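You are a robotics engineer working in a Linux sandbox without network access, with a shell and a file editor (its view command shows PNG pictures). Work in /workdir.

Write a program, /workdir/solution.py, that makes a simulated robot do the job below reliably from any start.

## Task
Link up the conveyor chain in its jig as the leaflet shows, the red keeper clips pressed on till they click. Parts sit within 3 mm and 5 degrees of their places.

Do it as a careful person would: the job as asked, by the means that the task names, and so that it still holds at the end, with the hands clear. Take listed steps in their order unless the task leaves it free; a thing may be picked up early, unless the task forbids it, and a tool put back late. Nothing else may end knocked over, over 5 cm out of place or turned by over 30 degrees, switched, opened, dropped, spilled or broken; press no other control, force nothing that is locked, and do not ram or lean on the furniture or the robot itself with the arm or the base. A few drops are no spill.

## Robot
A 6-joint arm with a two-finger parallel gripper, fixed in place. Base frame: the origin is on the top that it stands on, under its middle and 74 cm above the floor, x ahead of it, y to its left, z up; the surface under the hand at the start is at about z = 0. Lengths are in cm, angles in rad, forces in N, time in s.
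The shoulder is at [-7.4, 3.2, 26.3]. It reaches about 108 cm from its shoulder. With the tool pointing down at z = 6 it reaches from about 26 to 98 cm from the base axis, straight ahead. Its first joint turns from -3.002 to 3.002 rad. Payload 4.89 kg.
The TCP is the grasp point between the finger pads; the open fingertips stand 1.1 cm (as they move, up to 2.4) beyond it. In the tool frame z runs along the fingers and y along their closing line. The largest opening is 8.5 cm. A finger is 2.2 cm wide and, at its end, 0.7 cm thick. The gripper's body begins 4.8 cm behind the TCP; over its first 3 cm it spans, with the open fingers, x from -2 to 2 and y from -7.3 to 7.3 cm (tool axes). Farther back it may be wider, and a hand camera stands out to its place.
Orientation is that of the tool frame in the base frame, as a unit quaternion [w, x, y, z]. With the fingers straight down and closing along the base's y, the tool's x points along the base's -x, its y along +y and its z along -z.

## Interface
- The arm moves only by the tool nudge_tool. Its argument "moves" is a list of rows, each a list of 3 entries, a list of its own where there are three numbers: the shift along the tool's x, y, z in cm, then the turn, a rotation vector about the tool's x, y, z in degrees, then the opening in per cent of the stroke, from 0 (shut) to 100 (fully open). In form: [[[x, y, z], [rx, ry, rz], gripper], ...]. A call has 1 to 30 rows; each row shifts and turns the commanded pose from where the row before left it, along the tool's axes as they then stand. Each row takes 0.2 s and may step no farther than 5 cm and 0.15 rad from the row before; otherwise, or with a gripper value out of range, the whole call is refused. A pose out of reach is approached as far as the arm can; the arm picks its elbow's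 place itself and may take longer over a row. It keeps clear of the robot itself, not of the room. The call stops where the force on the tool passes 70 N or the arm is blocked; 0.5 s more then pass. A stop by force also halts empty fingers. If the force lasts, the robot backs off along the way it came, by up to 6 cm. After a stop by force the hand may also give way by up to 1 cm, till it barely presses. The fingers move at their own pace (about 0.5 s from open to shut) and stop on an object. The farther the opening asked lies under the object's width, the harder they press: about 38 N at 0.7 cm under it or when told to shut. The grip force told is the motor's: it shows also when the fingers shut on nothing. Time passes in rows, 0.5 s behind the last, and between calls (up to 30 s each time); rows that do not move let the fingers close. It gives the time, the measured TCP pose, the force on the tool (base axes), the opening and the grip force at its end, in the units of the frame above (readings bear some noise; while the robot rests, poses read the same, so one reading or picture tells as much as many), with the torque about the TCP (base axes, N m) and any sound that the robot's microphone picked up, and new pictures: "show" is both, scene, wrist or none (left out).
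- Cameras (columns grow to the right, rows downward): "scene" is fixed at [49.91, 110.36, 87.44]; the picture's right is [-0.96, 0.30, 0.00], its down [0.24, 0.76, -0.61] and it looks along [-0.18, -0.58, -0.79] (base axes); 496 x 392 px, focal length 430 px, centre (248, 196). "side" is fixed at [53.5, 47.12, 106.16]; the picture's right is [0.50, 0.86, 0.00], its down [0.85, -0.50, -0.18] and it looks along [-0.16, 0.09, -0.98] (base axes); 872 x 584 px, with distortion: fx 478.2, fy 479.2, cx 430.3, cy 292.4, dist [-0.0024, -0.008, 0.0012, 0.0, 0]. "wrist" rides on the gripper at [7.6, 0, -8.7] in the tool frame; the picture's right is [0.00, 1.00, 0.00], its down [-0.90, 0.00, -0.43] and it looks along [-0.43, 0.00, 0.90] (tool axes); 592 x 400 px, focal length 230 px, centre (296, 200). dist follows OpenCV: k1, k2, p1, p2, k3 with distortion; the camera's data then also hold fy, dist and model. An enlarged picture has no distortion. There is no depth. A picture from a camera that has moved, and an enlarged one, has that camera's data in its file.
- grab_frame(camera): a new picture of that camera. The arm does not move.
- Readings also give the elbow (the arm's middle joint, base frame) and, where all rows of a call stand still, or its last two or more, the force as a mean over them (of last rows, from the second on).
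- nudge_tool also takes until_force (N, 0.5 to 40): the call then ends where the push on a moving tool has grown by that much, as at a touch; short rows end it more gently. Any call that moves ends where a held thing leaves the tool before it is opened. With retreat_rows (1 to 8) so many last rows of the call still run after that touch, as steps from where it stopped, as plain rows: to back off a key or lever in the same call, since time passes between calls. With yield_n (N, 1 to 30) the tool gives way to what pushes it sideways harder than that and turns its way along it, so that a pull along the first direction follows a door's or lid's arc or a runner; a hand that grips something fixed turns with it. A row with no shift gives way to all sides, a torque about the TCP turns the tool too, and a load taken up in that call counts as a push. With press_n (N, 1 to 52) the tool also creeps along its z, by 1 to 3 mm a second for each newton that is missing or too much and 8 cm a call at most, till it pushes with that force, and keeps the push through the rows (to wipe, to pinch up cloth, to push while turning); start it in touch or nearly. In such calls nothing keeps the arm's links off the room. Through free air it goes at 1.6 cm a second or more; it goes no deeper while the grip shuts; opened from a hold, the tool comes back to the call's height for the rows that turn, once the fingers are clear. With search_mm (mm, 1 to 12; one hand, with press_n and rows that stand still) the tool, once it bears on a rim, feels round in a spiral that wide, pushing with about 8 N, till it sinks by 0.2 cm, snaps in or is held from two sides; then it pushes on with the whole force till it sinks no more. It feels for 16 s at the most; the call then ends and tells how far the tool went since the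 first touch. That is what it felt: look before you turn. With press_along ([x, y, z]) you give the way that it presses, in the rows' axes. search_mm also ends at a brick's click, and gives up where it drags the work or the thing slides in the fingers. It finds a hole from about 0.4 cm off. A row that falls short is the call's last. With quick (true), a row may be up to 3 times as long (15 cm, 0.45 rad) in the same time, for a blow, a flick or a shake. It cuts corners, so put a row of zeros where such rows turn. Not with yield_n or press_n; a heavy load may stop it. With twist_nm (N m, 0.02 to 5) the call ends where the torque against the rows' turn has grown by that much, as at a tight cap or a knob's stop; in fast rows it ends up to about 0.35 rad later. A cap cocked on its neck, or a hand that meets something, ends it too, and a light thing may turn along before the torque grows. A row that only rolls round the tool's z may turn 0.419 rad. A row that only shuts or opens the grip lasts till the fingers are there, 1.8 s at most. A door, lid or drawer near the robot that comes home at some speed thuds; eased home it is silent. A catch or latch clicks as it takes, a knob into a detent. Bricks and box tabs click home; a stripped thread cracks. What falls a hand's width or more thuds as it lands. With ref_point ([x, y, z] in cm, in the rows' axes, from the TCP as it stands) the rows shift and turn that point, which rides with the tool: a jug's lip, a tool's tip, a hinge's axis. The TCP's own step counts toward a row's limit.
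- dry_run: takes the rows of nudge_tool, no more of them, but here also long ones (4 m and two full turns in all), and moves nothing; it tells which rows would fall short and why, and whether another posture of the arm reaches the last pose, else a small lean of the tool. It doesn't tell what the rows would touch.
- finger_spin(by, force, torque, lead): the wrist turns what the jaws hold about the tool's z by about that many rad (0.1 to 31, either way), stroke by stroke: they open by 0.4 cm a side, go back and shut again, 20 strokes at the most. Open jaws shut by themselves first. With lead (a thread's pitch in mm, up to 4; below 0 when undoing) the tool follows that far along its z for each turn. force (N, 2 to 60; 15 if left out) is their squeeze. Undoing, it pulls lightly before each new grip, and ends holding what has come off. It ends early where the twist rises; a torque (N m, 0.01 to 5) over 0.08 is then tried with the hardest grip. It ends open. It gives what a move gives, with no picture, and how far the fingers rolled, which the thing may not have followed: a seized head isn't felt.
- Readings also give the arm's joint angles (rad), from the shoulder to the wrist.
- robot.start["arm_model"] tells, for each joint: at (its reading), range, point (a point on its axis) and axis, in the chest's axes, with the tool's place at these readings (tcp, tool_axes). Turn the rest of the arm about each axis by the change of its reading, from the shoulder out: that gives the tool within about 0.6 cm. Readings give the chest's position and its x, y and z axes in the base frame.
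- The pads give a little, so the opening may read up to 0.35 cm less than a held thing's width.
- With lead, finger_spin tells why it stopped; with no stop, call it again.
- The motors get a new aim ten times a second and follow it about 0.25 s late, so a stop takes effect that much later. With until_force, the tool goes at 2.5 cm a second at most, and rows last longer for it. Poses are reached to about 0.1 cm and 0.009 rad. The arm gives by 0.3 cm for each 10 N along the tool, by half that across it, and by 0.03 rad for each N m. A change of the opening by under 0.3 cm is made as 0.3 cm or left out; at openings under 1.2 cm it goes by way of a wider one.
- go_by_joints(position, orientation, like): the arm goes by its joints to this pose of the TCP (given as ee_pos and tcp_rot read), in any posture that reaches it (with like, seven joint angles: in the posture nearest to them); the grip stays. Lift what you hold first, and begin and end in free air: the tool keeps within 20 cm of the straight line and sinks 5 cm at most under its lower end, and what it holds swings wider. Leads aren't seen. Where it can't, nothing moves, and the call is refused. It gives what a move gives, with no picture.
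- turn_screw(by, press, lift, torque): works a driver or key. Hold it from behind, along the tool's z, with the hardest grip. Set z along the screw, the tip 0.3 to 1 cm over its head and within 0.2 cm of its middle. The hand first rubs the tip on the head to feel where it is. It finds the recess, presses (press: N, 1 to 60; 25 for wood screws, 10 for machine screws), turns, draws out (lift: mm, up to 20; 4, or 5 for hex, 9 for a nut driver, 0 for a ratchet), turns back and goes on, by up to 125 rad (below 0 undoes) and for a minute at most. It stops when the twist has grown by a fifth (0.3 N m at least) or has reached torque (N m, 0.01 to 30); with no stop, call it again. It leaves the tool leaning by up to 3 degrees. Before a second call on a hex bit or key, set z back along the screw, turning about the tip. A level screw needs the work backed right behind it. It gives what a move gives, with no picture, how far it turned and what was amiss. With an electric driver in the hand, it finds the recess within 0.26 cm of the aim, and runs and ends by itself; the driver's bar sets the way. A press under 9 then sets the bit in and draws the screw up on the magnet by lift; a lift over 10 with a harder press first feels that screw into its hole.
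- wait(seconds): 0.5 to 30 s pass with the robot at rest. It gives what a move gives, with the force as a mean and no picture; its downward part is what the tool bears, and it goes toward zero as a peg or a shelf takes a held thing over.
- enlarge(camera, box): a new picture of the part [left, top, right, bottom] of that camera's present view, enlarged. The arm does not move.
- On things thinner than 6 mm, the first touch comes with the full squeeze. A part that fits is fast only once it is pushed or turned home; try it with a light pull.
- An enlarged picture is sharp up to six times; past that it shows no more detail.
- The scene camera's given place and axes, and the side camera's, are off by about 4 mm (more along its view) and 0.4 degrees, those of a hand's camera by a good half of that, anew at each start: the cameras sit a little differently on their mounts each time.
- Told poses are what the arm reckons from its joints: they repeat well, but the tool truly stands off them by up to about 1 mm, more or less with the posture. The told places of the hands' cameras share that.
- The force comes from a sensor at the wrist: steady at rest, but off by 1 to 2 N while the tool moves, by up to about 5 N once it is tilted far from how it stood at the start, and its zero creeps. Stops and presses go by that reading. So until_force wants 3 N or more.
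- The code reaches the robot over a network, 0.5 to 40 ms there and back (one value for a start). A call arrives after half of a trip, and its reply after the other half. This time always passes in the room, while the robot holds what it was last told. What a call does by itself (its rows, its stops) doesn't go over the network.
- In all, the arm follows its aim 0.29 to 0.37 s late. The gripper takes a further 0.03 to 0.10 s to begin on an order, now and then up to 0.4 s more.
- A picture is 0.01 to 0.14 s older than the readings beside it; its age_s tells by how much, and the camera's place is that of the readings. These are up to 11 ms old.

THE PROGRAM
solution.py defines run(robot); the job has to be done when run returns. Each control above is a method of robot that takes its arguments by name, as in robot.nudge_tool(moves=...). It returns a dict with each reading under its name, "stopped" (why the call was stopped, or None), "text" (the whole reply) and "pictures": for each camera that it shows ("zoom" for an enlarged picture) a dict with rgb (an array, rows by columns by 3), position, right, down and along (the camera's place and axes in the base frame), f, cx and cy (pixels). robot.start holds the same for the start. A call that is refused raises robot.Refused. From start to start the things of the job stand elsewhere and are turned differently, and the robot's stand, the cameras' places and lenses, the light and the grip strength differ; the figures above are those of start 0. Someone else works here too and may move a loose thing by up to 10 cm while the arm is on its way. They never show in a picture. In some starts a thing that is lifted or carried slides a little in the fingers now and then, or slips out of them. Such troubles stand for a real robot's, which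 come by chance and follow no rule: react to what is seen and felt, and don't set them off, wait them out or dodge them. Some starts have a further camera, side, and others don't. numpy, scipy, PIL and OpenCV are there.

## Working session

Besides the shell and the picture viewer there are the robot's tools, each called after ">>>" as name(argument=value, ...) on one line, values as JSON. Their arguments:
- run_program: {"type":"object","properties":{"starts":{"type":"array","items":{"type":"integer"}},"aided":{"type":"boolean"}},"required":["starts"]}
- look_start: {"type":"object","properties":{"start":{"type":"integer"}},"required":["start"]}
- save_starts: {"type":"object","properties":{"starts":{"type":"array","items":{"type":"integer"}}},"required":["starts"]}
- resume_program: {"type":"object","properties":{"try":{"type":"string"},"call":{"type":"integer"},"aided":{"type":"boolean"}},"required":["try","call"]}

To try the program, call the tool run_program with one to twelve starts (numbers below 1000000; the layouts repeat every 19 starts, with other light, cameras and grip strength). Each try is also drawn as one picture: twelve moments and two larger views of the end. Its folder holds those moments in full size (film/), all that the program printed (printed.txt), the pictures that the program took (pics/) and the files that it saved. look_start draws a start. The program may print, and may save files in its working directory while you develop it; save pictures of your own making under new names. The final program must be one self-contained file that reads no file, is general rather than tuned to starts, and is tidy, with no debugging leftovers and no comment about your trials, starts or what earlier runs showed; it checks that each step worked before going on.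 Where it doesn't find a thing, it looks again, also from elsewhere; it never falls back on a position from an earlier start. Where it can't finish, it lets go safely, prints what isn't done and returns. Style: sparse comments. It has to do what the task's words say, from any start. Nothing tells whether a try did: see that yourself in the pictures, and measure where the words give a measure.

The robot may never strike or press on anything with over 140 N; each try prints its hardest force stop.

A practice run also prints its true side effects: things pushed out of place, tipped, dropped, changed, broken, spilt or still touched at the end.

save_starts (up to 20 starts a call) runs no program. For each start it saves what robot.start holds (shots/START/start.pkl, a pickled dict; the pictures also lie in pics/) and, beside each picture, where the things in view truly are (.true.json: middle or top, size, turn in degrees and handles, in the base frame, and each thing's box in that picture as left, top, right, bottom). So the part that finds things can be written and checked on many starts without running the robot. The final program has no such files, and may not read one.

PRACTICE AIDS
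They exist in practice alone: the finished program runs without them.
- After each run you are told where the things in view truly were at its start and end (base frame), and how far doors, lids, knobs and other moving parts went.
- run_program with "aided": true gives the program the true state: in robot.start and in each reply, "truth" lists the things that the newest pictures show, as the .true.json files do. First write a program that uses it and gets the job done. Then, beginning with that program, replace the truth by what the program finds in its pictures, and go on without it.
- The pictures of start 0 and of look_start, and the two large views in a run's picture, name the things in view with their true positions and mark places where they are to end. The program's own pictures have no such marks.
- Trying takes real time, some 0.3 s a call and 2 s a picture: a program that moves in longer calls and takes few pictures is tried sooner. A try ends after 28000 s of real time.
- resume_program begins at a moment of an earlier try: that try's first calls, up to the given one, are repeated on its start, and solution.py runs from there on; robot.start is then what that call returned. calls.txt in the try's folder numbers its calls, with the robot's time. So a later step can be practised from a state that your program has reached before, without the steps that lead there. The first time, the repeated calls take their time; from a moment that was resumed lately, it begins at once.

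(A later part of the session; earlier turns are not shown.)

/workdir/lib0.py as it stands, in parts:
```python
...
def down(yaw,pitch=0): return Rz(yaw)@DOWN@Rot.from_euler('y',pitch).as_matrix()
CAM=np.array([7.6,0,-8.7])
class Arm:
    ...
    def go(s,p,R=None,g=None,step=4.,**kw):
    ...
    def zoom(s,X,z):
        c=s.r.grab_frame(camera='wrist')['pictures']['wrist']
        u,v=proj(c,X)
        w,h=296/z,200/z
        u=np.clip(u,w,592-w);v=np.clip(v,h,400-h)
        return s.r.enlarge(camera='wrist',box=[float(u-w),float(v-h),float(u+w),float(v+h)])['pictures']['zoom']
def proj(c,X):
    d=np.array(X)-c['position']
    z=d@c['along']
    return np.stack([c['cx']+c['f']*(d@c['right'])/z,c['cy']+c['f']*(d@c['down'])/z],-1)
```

>>> run_program(starts=[12], aided=true)

```text
start 12: the program ran to its end; ended at 4 s after 10 calls; force stops 0; side effects: none; picture: runs/003_start12/film.png
truly, at the start (base frame, cm): wide pin link middle [38.9, -23.4, 2.1], turned -160.0 degrees; wide side plate middle [44.5, 1.0, 1.4], turned 0.0 degrees; narrow pin link middle [33.6, -36.2, 2.1], turned 176.0 degrees; narrow side plate middle [54.8, 0.1, 1.4], turned 2.0 degrees; wide pin link middle [27.3, -0.6, 2.1], turned 68.0 degrees; wide side plate middle [65.5, 1.0, 1.4], turned 0.0 degrees; black roller link middle [82.7, -7.9, 1.2], turned -30.0 degrees; black roller link middle [59.6, -28.7, 1.2], turned -67.0 degrees; black roller link middle [89.0, -28.6, 1.2], turned -105.0 degrees; black roller link middle [69.0, -42.1, 1.2], turned -135.0 degrees; yellow vee carrier middle [35.0, 4.5, 1.2], turned 0.0 degrees; yellow vee carrier middle [79.7, -28.1, 1.2], turned -93.0 degrees; red keeper clip middle [58.6, -19.3, 0.5], turned 65.0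 degrees; red keeper clip middle [48.2, -23.2, 0.5], turned 55.0 degrees; red keeper clip middle [68.6, -29.1, 0.5], turned -28.0 degrees; leaflet middle [51.2, 18.6, 13.3], turned -1.0 degrees
truly, at the end (base frame, cm): wide pin link middle [38.9, -23.4, 2.1], turned -160.0 degrees; wide side plate middle [44.5, 1.0, 1.4], turned 0.0 degrees; narrow pin link middle [33.6, -36.2, 2.1], turned 176.0 degrees; narrow side plate middle [54.8, 0.1, 1.4], turned 2.0 degrees; wide pin link middle [27.3, -0.6, 2.1], turned 68.0 degrees; wide side plate middle [65.5, 1.0, 1.4], turned 0.0 degrees; black roller link middle [82.7, -7.9, 1.2], turned -30.0 degrees; black roller link middle [59.6, -28.7, 1.2], turned -67.0 degrees; black roller link middle [89.0, -28.6, 1.2], turned -105.0 degrees; black roller link middle [69.0, -42.1, 1.2], turned -135.0 degrees; yellow vee carrier middle [35.0, 4.5, 1.2], turned 0.0 degrees; yellow vee carrier middle [79.7, -28.1, 1.2], turned -93.0 degrees; red keeper clip middle [58.6, -19.3, 0.5], turned 65.0 degrees; red keeper clip middle [48.2, -23.2, 0.5], turned 55.0 degrees; red keeper clip middle [68.6, -29.1, 0.5], turned -28.0 degrees; leaflet middle [51.2, 18.6, 13.3], turned -1.0 degrees
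 2.0, 'tilt': 0, 'foot_top_z': [1.2, 1.6]}, {'name': 'wide pin link', 'centre': [27.3, -0.6, 2.1], 'size': [7.4, 4.7, 4.2], 'yaw': 68.0, 'tilt': 0, 'foot_top_z': [0.0, 4.2]}, {'name': 'wide side plate', 'centre': [65.5, 1.0, 1.4], 'size': [7.4, 4.7, 0.4], 'yaw': 0.0, 'tilt': 0, 'foot_top_z': [1.2, 1.6]}, {'name': 'black roller link', 'centre': [82.7, -7.9, 1.2], 'size': [7.9, 2.9, 2.4], 'yaw': -30.0, 'tilt': 0, 'foot_top_z': [0.0, 2.4]}, {'name': 'black roller link', 'centre': [59.6, -28.7, 1.2], 'size': [7.9, 2.9, 2.4], 'yaw': -67.0, 'tilt': 0, 'foot_top_z': [0.0, 2.4]}, {'name': 'black roller link', 'centre': [89.0, -28.6, 1.2], 'size': [7.9, 2.9, 2.4], 'yaw': -105.0, 'tilt': 0, 'foot_top_z': [0.0, 2.4]}, {'name': 'black roller link', 'centre': [69.0, -42.1, 1.2], 'size': [7.9, 2.9, 2.4], 'yaw': -135.0, 'tilt': 0, 'foot_top_z': [0.0, 2.4]}, {'name': 'yellow vee carrier', 'centre': [35.0, 4.5, 1.2], 'size': [4.8, 4.0, 2.4], 'yaw': 0.0, 'tilt': 0, 'foot_top_z': [0.0, 2.4]}, {'name': 'yellow vee carrier', 'centre': [79.7, -28.1, 1.2], 'size': [4.8, 4.0, 2.4], 'yaw': -93.0, 'tilt': 0, 'foot_top_z': [0.0, 2.4]}, {'name': 'red keeper clip', 'centre': [58.6, -19.3, 0.5], 'size': [6.9, 1.8, 0.9], 'yaw': 65.0, 'tilt': 0, 'foot_top_z': [0.0, 0.9]}, {'name': 'red keeper clip', 'centre': [48.2, -23.2, 0.5], 'size': [6.9, 1.8, 0.9], 'yaw': 55.0, 'tilt': 0, 'foot_top_z': [0.0, 0.9]}, {'name': 'red keeper clip', 'centre': [68.6, -29.1, 0.5], 'size': [6.9, 1.8, 0.9], 'yaw': -28.0, 'tilt': 0, 'foot_top_z': [0.0, 0.9]}, {'name': 'leaflet', 'centre': [51.2, 18.6, 13.3], 'size': [42.0, 19.3, 26.5], 'yaw': -1.0, 'tilt': 0, 'foot_top_z': [0.0, 26.5]}]
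[[-1.94862473e-16 -1.00000000e+00 -1.06453854e-16]
 [-8.77582562e-01  2.22044605e-16 -4.79425539e-01]
 [ 4.79425539e-01  0.00000000e+00 -8.77582562e-01]]
[-1.20176054e-17 -5.41224831e-02 -9.95977287e-01]
time: 3.7
ee_pos: [51.75, 18.49, 34.71]
tcp_rot: [-0.153, -0.602, 0.769, -0.152]
wrist_force: [0.4, 0.1, -0.7]
ft_torque: [-0.06, 0.07, -0.02]
width: 8.52
grasp_force: 0.0
joint angles: [0.3, 0.133, 0.0, 1.693, 1.635, 1.963, -0.991]
elbow: [11.09, 2.29, 68.39]
joints allow a turn about the tool's z of: [4.014, -1.92]
the wrist leant on something, up to 73 N
chest position: [0.01, -0.0, 26.31]
chest axes: [[1.0, 0.0, 0.0], [0.0, 1.0, 0.0], [0.0, 0.0, 1.0]]
hardest press of base, trunk or arm so far: 72 N
stops so far: 1
stopped in row 12: the arm was blocked (hand on something outside); the commanded pose is now the measured one
```

```bash
cd /workdir; cat lib0.py > solution.py; cat >> solution.py <<'E'
def run(robot):
    a=Arm(robot)
    L=np.array([51.2,16.6,13.3])
    yaw=np.pi/2
    a.go([52,-10,36],down(0.7))
    R=down(yaw,-0.55)
    al=R@np.array([-0.43,0,0.9])
    cam=L-al*33
    r=a.go(cam-R@CAM,R,show='wrist'); print(r['text'])
    for box in ([110,70,482,330],):
        robot.enlarge(camera='wrist',box=box)
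    u0,u1=150,442
    for j in range(2):
        for i in range(4):
            l=u0+i*73; t=125+j*85
            robot.enlarge(camera='wrist',box=[l-25,t-5,l+73+25,t+90])
E
```

```text
(no output)
```

>>> run_program(starts=[12])

```text
start 12: the program ran to its end; ended at 4 s after 11 calls; force stops 0; side effects: none; picture: runs/004_start12/film.png
truly, at the start (base frame, cm): wide pin link middle [38.9, -23.4, 2.1], turned -160.0 degrees; wide side plate middle [44.5, 1.0, 1.4], turned 0.0 degrees; narrow pin link middle [33.6, -36.2, 2.1], turned 176.0 degrees; narrow side plate middle [54.8, 0.1, 1.4], turned 2.0 degrees; wide pin link middle [27.3, -0.6, 2.1], turned 68.0 degrees; wide side plate middle [65.5, 1.0, 1.4], turned 0.0 degrees; black roller link middle [82.7, -7.9, 1.2], turned -30.0 degrees; black roller link middle [59.6, -28.7, 1.2], turned -67.0 degrees; black roller link middle [89.0, -28.6, 1.2], turned -105.0 degrees; black roller link middle [69.0, -42.1, 1.2], turned -135.0 degrees; yellow vee carrier middle [35.0, 4.5, 1.2], turned 0.0 degrees; yellow vee carrier middle [79.7, -28.1, 1.2], turned -93.0 degrees; red keeper clip middle [58.6, -19.3, 0.5], turned 65.0 degrees; red keeper clip middle [48.2, -23.2, 0.5], turned 55.0 degrees; red keeper clip middle [68.6, -29.1, 0.5], turned -28.0 degrees; leaflet middle [51.2, 18.6, 13.3], turned -1.0 degrees
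truly, at the end (base frame, cm): wide pin link middle [38.9, -23.4, 2.1], turned -160.0 degrees; wide side plate middle [44.5, 1.0, 1.4], turned 0.0 degrees; narrow pin link middle [33.6, -36.2, 2.1], turned 176.0 degrees; narrow side plate middle [54.8, 0.1, 1.4], turned 2.0 degrees; wide pin link middle [27.3, -0.6, 2.1], turned 68.0 degrees; wide side plate middle [65.5, 1.0, 1.4], turned 0.0 degrees; black roller link middle [82.7, -7.9, 1.2], turned -30.0 degrees; black roller link middle [59.6, -28.7, 1.2], turned -67.0 degrees; black roller link middle [89.0, -28.6, 1.2], turned -105.0 degrees; black roller link middle [69.0, -42.1, 1.2], turned -135.0 degrees; yellow vee carrier middle [35.0, 4.5, 1.2], turned 0.0 degrees; yellow vee carrier middle [79.7, -28.1, 1.2], turned -93.0 degrees; red keeper clip middle [58.6, -19.3, 0.5], turned 65.0 degrees; red keeper clip middle [48.2, -23.2, 0.5], turned 55.0 degrees; red keeper clip middle [68.6, -29.1, 0.5], turned -28.0 degrees; leaflet middle [51.2, 18.6, 13.3], turned -1.0 degrees
time: 4.3
ee_pos: [51.18, -0.04, 27.7]
tcp_rot: [0.191, -0.679, 0.683, 0.188]
wrist_force: [-1.2, -0.1, 0.2]
ft_torque: [-0.03, -0.15, -0.11]
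width: 8.52
grasp_force: 0.2
joint angles: [-0.562, 0.003, 0.0, 2.025, 1.723, 1.115, -2.197]
elbow: [6.49, 0.5, 68.78]
joints allow a turn about the tool's z of: [5.236, -0.698]
chest position: [0.01, -0.0, 26.31]
chest axes: [[1.0, 0.0, 0.0], [0.0, 1.0, 0.0], [0.0, 0.0, 1.0]]
```

```bash
cd /workdir; ls runs/004_start12/pics; python3 -c "
from PIL import Image
import glob
fs=sorted(glob.glob('runs/004_start12/pics/*zoom.png'))
W=Image.new('RGB',(592*3,400*3))
for i,f in enumerate(fs): W.paste(Image.open(f),((i%3)*592,(i//3)*400))
W.save('tmp/a.png')"
```

```text
000_scene.json
000_scene.png
000_side.json
000_side.png
000_wrist.json
000_wrist.png
002_wrist.json
002_wrist.png
003_zoom.json
003_zoom.png
004_zoom.json
004_zoom.png
005_zoom.json
005_zoom.png
006_zoom.json
006_zoom.png
007_zoom.json
007_zoom.png
008_zoom.json
008_zoom.png
009_zoom.json
009_zoom.png
010_zoom.json
010_zoom.png
011_zoom.json
011_zoom.png
```

View /workdir/tmp/a.png

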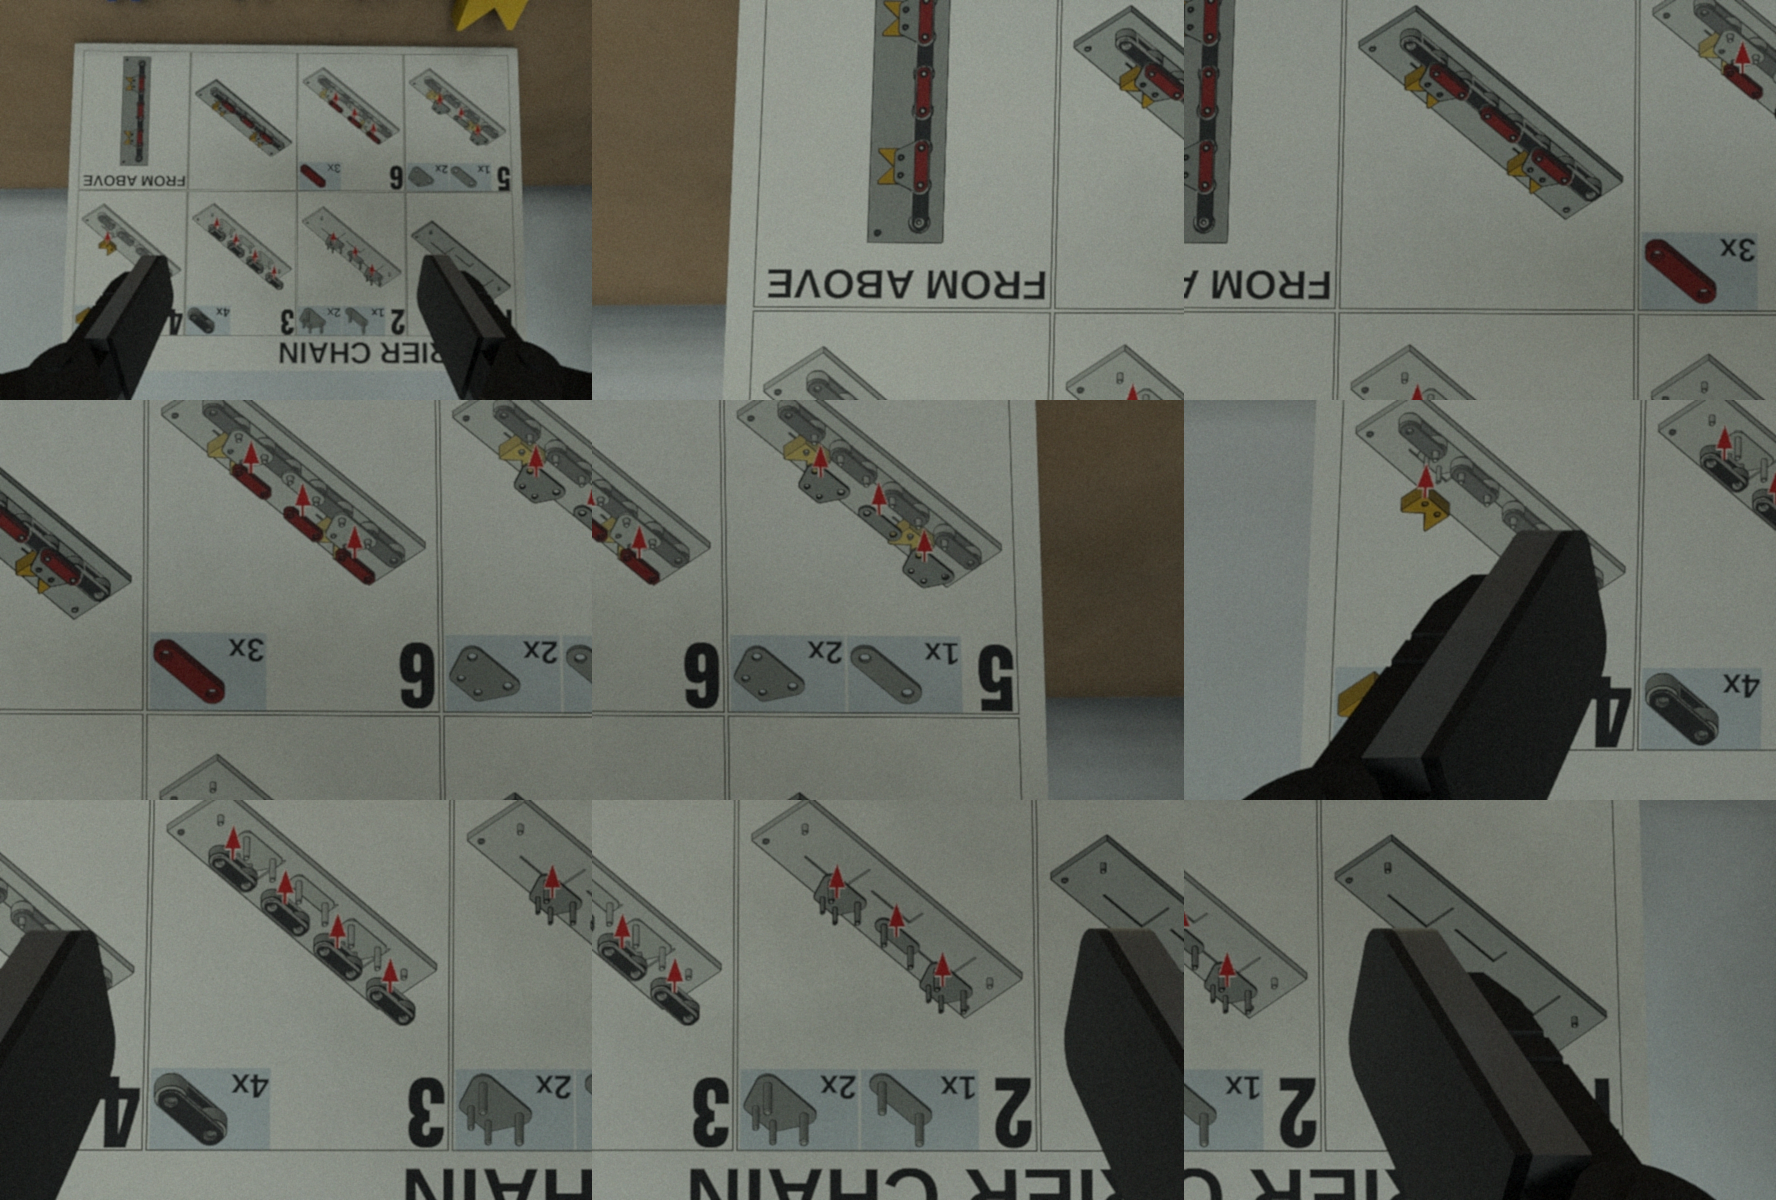

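```bash
cd /workdir; cat lib0.py > solution.py; cat >> solution.py <<'E'
def run(robot):
    a=Arm(robot)
    out={}
    yaw=np.pi/2
    a.go([52,-10,36],down(0.7))
    R=down(yaw,-0.55)
    al=R@np.array([-0.43,0,0.9])
    for nm,L in (('l1',[66,13.5,7]),('l2',[56,13.5,7]),('l3',[66,19.5,17]),('l4',[37,19.5,17])):
        L=np.array(L)
        cam=L-al*26
        r=a.go(cam-R@CAM,R)
        out[nm]=a.zoom(L,3.4)
    a.go([55,-12,30],down(yaw))
    # camera straight down
    R=down(yaw,0.444)
    def view(nm,X,d,z,R=R):
        al=R@np.array([-0.43,0,0.9]); X=np.array(X,float)
        a.go(X-al*d-R@CAM,R)
        out[nm]=a.zoom(X,z)
    R=down(yaw)
    view('jig',[55,-8,1],30,1.6,R)
    view('jig1',[43,-9,1],20,2.5,R)
    view('jig2',[55,-9,1],20,2.5,R)
    view('jig3',[67,-9,1],20,2.5,R)
    view('rack',[55,0,1],22,1.6,R)
    view('rack2',[55,0,1],22,4,R)
    view('rack3',[65.5,1,1],22,4,R)
    view('wide',[38.9,-23.4,2],22,4.5,R)
    view('narrow',[33.6,-36.2,2],22,4.5,R)
    view('clip',[48.2,-23.2,.5],22,4.5,R)
    view('roller',[59.6,-28.7,1.2],22,4.5,R)
    view('roller2',[82.7,-7.9,1.2],22,4.5,R)
    view('vee',[79.7,-28.1,1.2],22,4.5,R)
    pickle.dump(out,open('out.pkl','wb'))
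E
cat > mont.py <<'E'
import sys,pickle,numpy as np
from PIL import Image,ImageDraw
def mont(ims,names,fn,n=3,gain=None):
    w=max(i.shape[1] for i in ims);h=max(i.shape[0] for i in ims)
    W=Image.new('RGB',(w*min(n,len(ims)),h*((len(ims)+n-1)//n)))
    for i,(a,nm) in enumerate(zip(ims,names)):
        if a.ndim==2: a=np.dstack([a]*3)
        if gain: a=np.clip(a.astype(float)*gain,0,255)
        im=Image.fromarray(a.astype(np.uint8)); ImageDraw.Draw(im).text((3,3),str(nm),fill=(255,0,0))
        W.paste(im,((i%n)*w,(i//n)*h))
    W.save(fn)
E
```

```text
(no output)
```

>>> run_program(starts=[12])

```text
start 12: the program ran to its end; ended at 33 s after 53 calls; force stops 0; side effects: none; picture: runs/005_start12/film.png
truly, at the start (base frame, cm): wide pin link middle [38.9, -23.4, 2.1], turned -160.0 degrees; wide side plate middle [44.5, 1.0, 1.4], turned 0.0 degrees; narrow pin link middle [33.6, -36.2, 2.1], turned 176.0 degrees; narrow side plate middle [54.8, 0.1, 1.4], turned 2.0 degrees; wide pin link middle [27.3, -0.6, 2.1], turned 68.0 degrees; wide side plate middle [65.5, 1.0, 1.4], turned 0.0 degrees; black roller link middle [82.7, -7.9, 1.2], turned -30.0 degrees; black roller link middle [59.6, -28.7, 1.2], turned -67.0 degrees; black roller link middle [89.0, -28.6, 1.2], turned -105.0 degrees; black roller link middle [69.0, -42.1, 1.2], turned -135.0 degrees; yellow vee carrier middle [35.0, 4.5, 1.2], turned 0.0 degrees; yellow vee carrier middle [79.7, -28.1, 1.2], turned -93.0 degrees; red keeper clip middle [58.6, -19.3, 0.5], turned 65.0 degrees; red keeper clip middle [48.2, -23.2, 0.5], turned 55.0 degrees; red keeper clip middle [68.6, -29.1, 0.5], turned -28.0 degrees; leaflet middle [51.2, 18.6, 13.3],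 turned -1.0 degrees
truly, at the end (base frame, cm): wide pin link middle [38.9, -23.4, 2.1], turned -160.0 degrees; wide side plate middle [44.5, 1.0, 1.4], turned 0.0 degrees; narrow pin link middle [33.6, -36.2, 2.1], turned 176.0 degrees; narrow side plate middle [54.8, 0.1, 1.4], turned 2.0 degrees; wide pin link middle [27.3, -0.6, 2.1], turned 68.0 degrees; wide side plate middle [65.5, 1.0, 1.4], turned 0.0 degrees; black roller link middle [82.7, -7.9, 1.2], turned -30.0 degrees; black roller link middle [59.6, -28.7, 1.2], turned -67.0 degrees; black roller link middle [89.0, -28.6, 1.2], turned -105.0 degrees; black roller link middle [69.0, -42.1, 1.2], turned -135.0 degrees; yellow vee carrier middle [35.0, 4.5, 1.2], turned 0.0 degrees; yellow vee carrier middle [79.7, -28.1, 1.2], turned -93.0 degrees; red keeper clip middle [58.6, -19.3, 0.5], turned 65.0 degrees; red keeper clip middle [48.2, -23.2, 0.5], turned 55.0 degrees; red keeper clip middle [68.6, -29.1, 0.5], turned -28.0 degrees
```

```bash
cd /workdir; ls runs/005_start12; python3 -c "
from mont import *
d=pickle.load(open('runs/005_start12/out.pkl','rb'))
k=list(d)
mont([d[x]['rgb'][::-1,::-1] for x in k[:4]],k[:4],'tmp/a.png',2,1.4)
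mont([d[x]['rgb'][::-1,::-1] for x in k[4:11]],k[4:11],'tmp/b.png',3,1.3)
mont([d[x]['rgb'][::-1,::-1] for x in k[11:]],k[11:],'tmp/c.png',3,1.3)
"
```

```text
calls.txt
film
film.png
out.pkl
pics
printed.txt
solution.py
```

View /workdir/tmp/a.png

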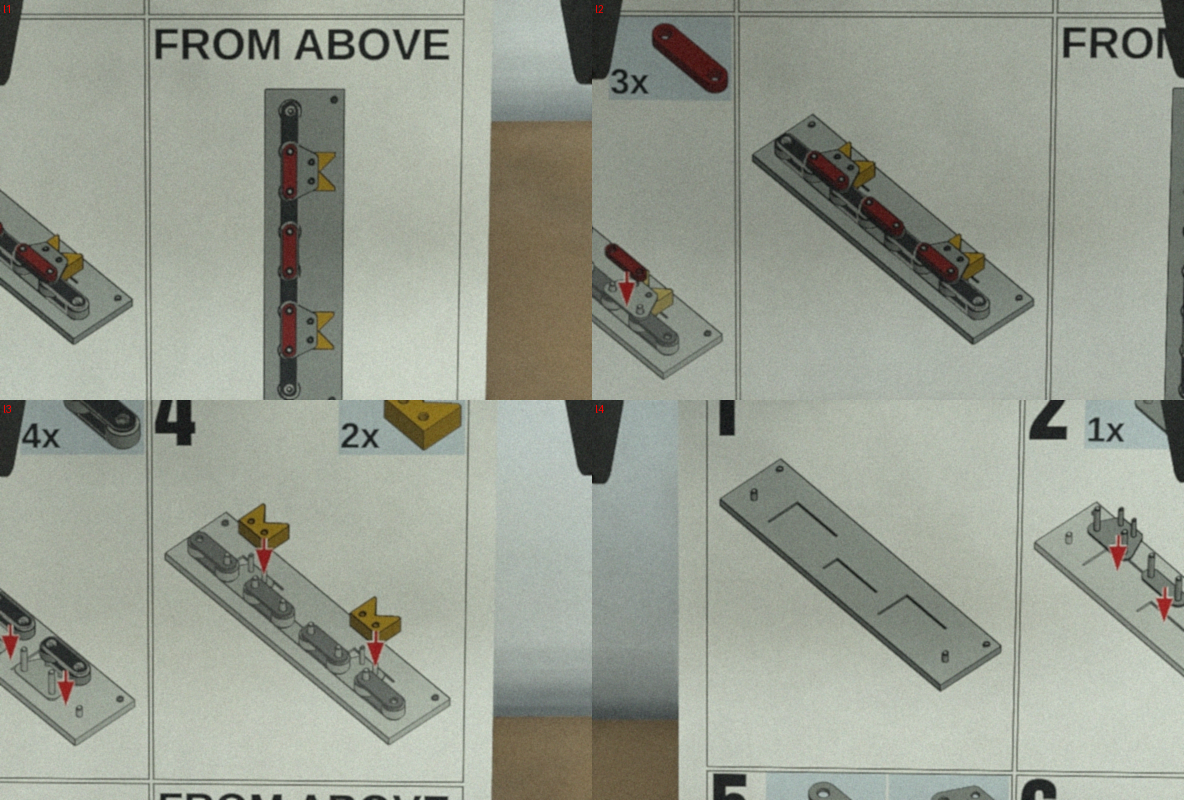

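View /workdir/tmp/b.png

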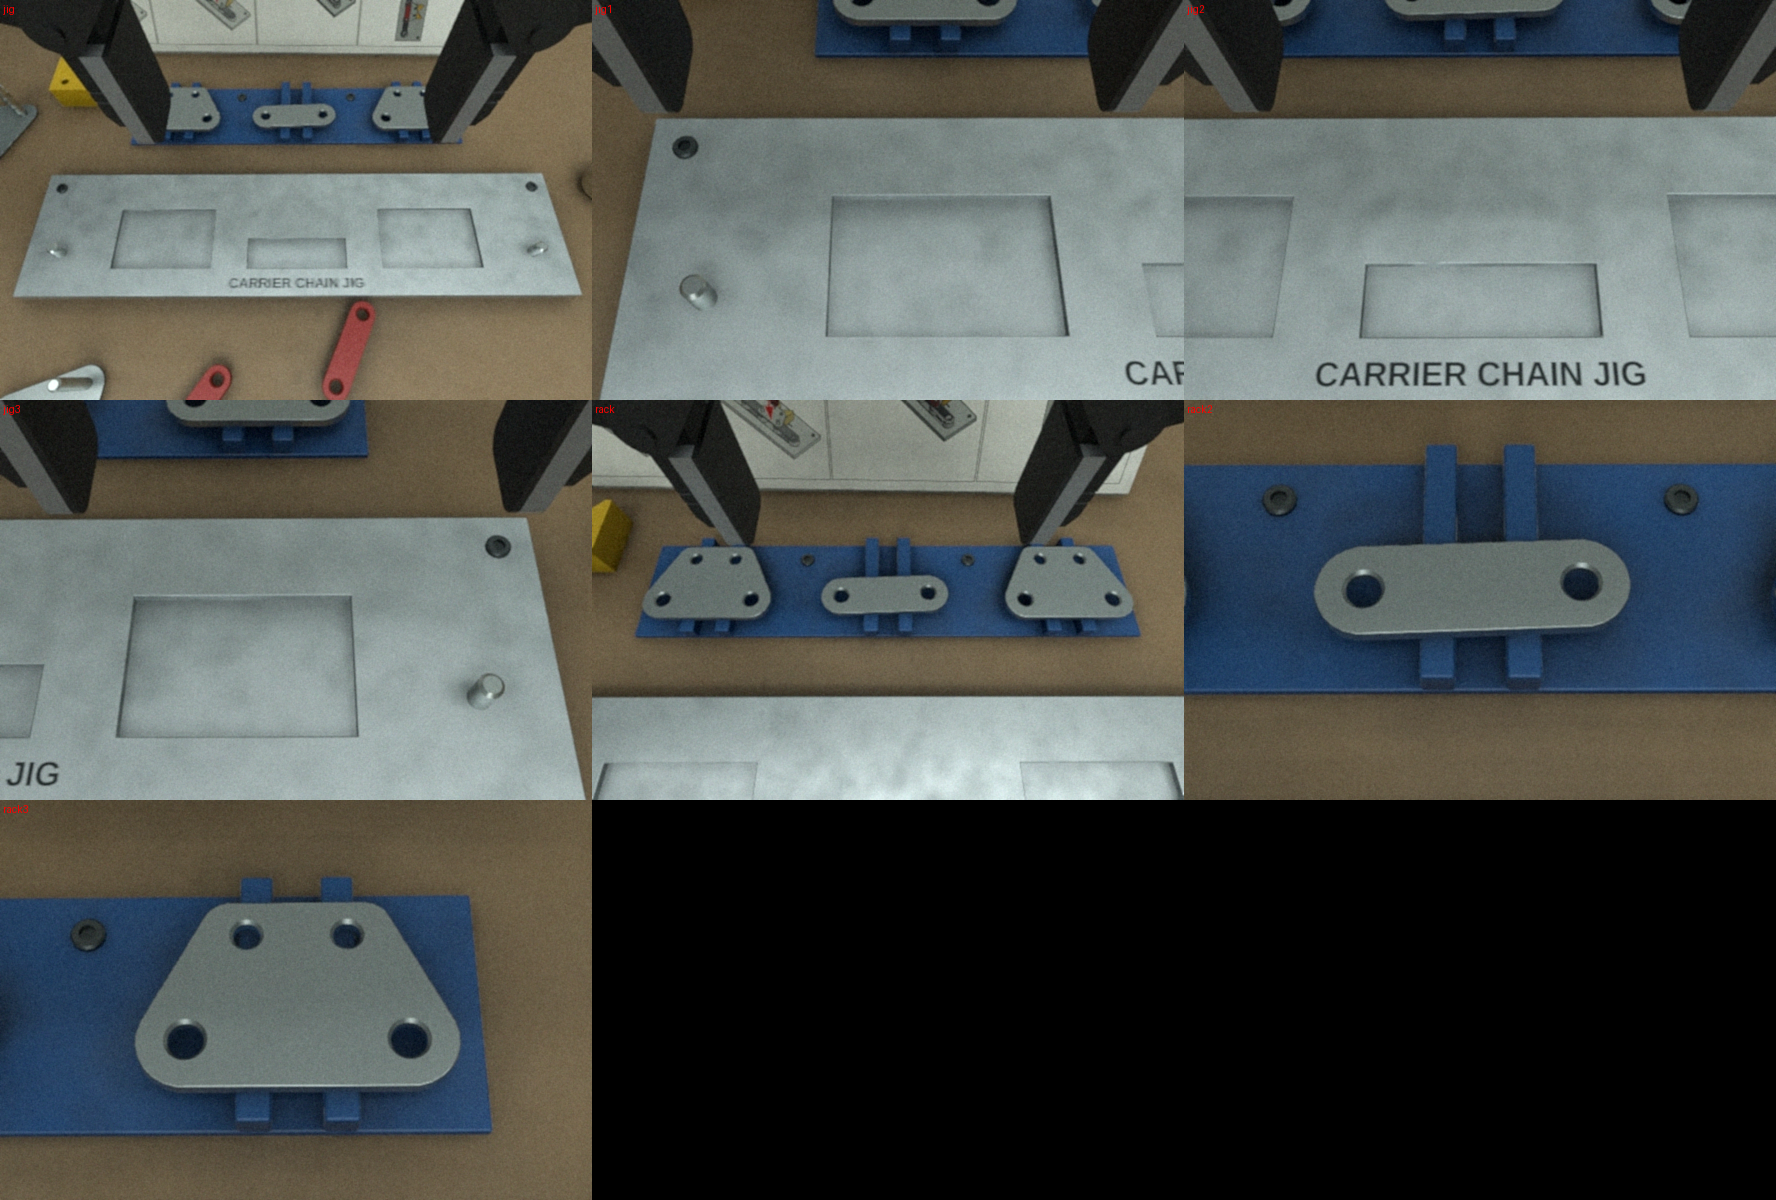

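View /workdir/tmp/c.png

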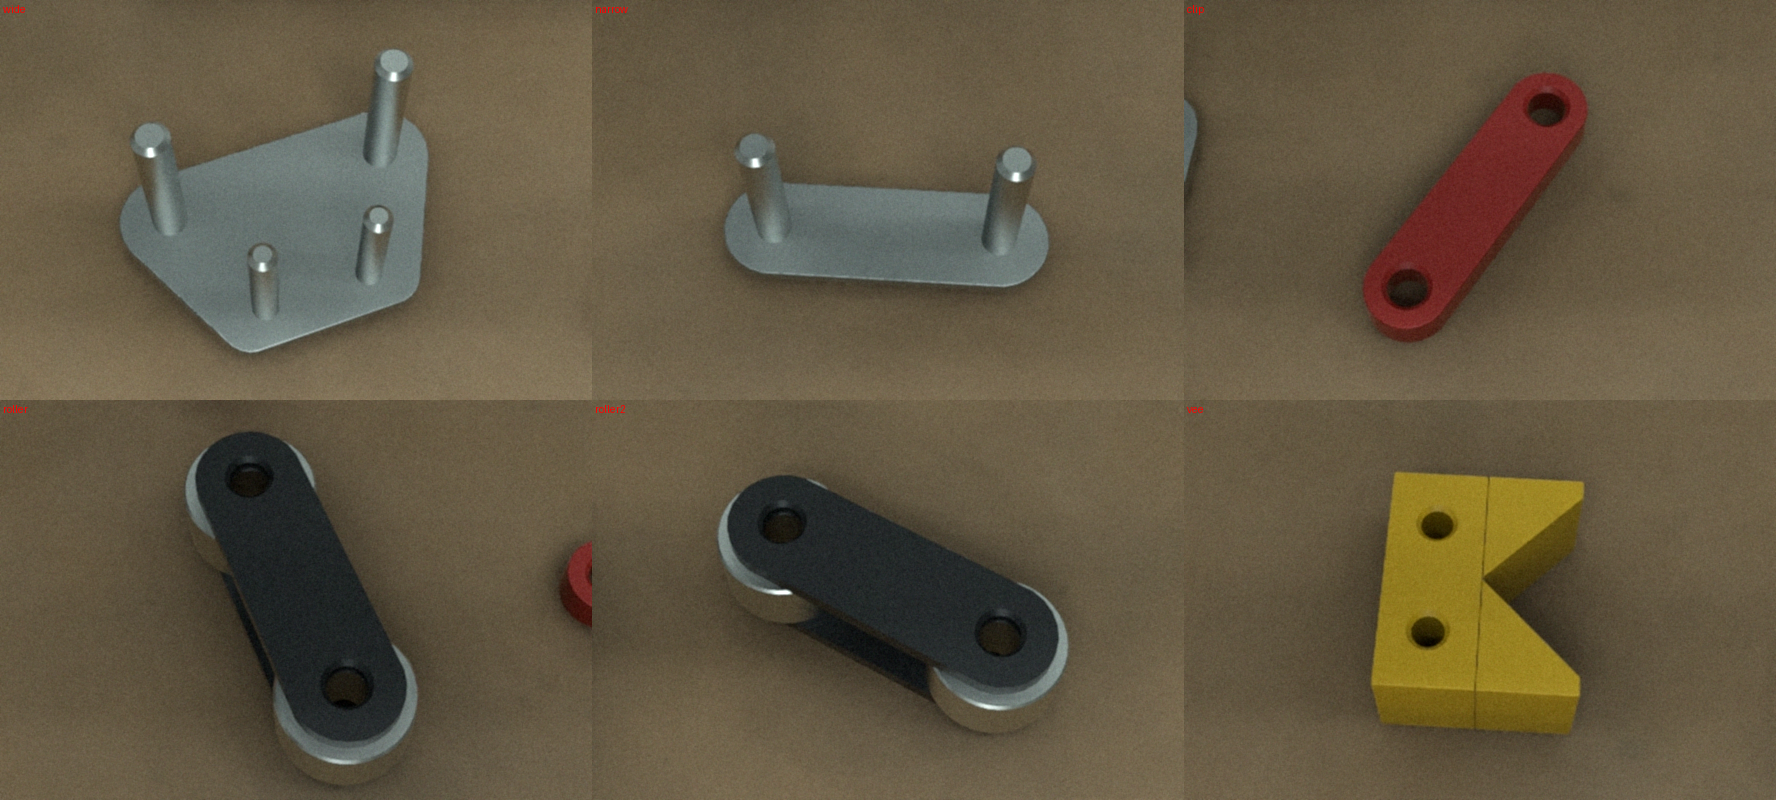

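```bash
cd /workdir; cat > util.py <<'E'
import numpy as np, cv2, pickle
from mont import mont
from lib0 import *
def ortho(c,ctr,yaw,z,w,h,s):
    u,v=np.meshgrid((np.arange(int(w*s))+.5)/s-w/2,h/2-(np.arange(int(h*s))+.5)/s)
    X=np.stack([ctr[0]+u*np.cos(yaw)-v*np.sin(yaw),ctr[1]+u*np.sin(yaw)+v*np.cos(yaw),0*u+z],-1)
    q=(proj(c,X)-.5).astype(np.float32)
    return cv2.remap(c['rgb'],q[...,0],q[...,1],cv2.INTER_CUBIC)
def grid(im,w,h,s,step=1):
    im=im.copy()
    for i in np.arange(-20,20.01,step):
        for j in np.arange(-20,20.01,step):
            x=int(round((i+w/2)*s));y=int(round((h/2-j)*s))
            cv2.drawMarker(im,(x,y),(255,0,255) if (i or j) else (0,255,0),cv2.MARKER_CROSS,7,1)
    return im
E
python3 -c "
from util import *
d=pickle.load(open('runs/005_start12/out.pkl','rb'))
r=np.radians
L=[('wide',(38.9,-23.4),-160,.4),('wide',(38.9,-23.4),-160,4.2),('narrow',(33.6,-36.2),176,.4),('clip',(48.2,-23.2),55,.9),('roller',(59.6,-28.7),-67,2.4),('vee',(79.7,-28.1),-93,2.4),('rack2',(54.8,.1),2,1.6),('rack3',(65.5,1),0,1.6),('wide',(38.9,-23.4),-160,3.6)]
mont([grid(ortho(d[n],c,r(y),z,10,7,60),10,7,60) for n,c,y,z in L],[str(l) for l in L],'tmp/a.png',3,1.3)
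mont([grid(ortho(d[n],(55,-9),0,z,44,14,40),44,14,40) for n,z in (('jig',1.0),)]+[grid(ortho(d['rack'],(55,0),0,.4,44,14,40),44,14,40)],['',''],'tmp/b.png',1)
"
```

```text
(no output)
```

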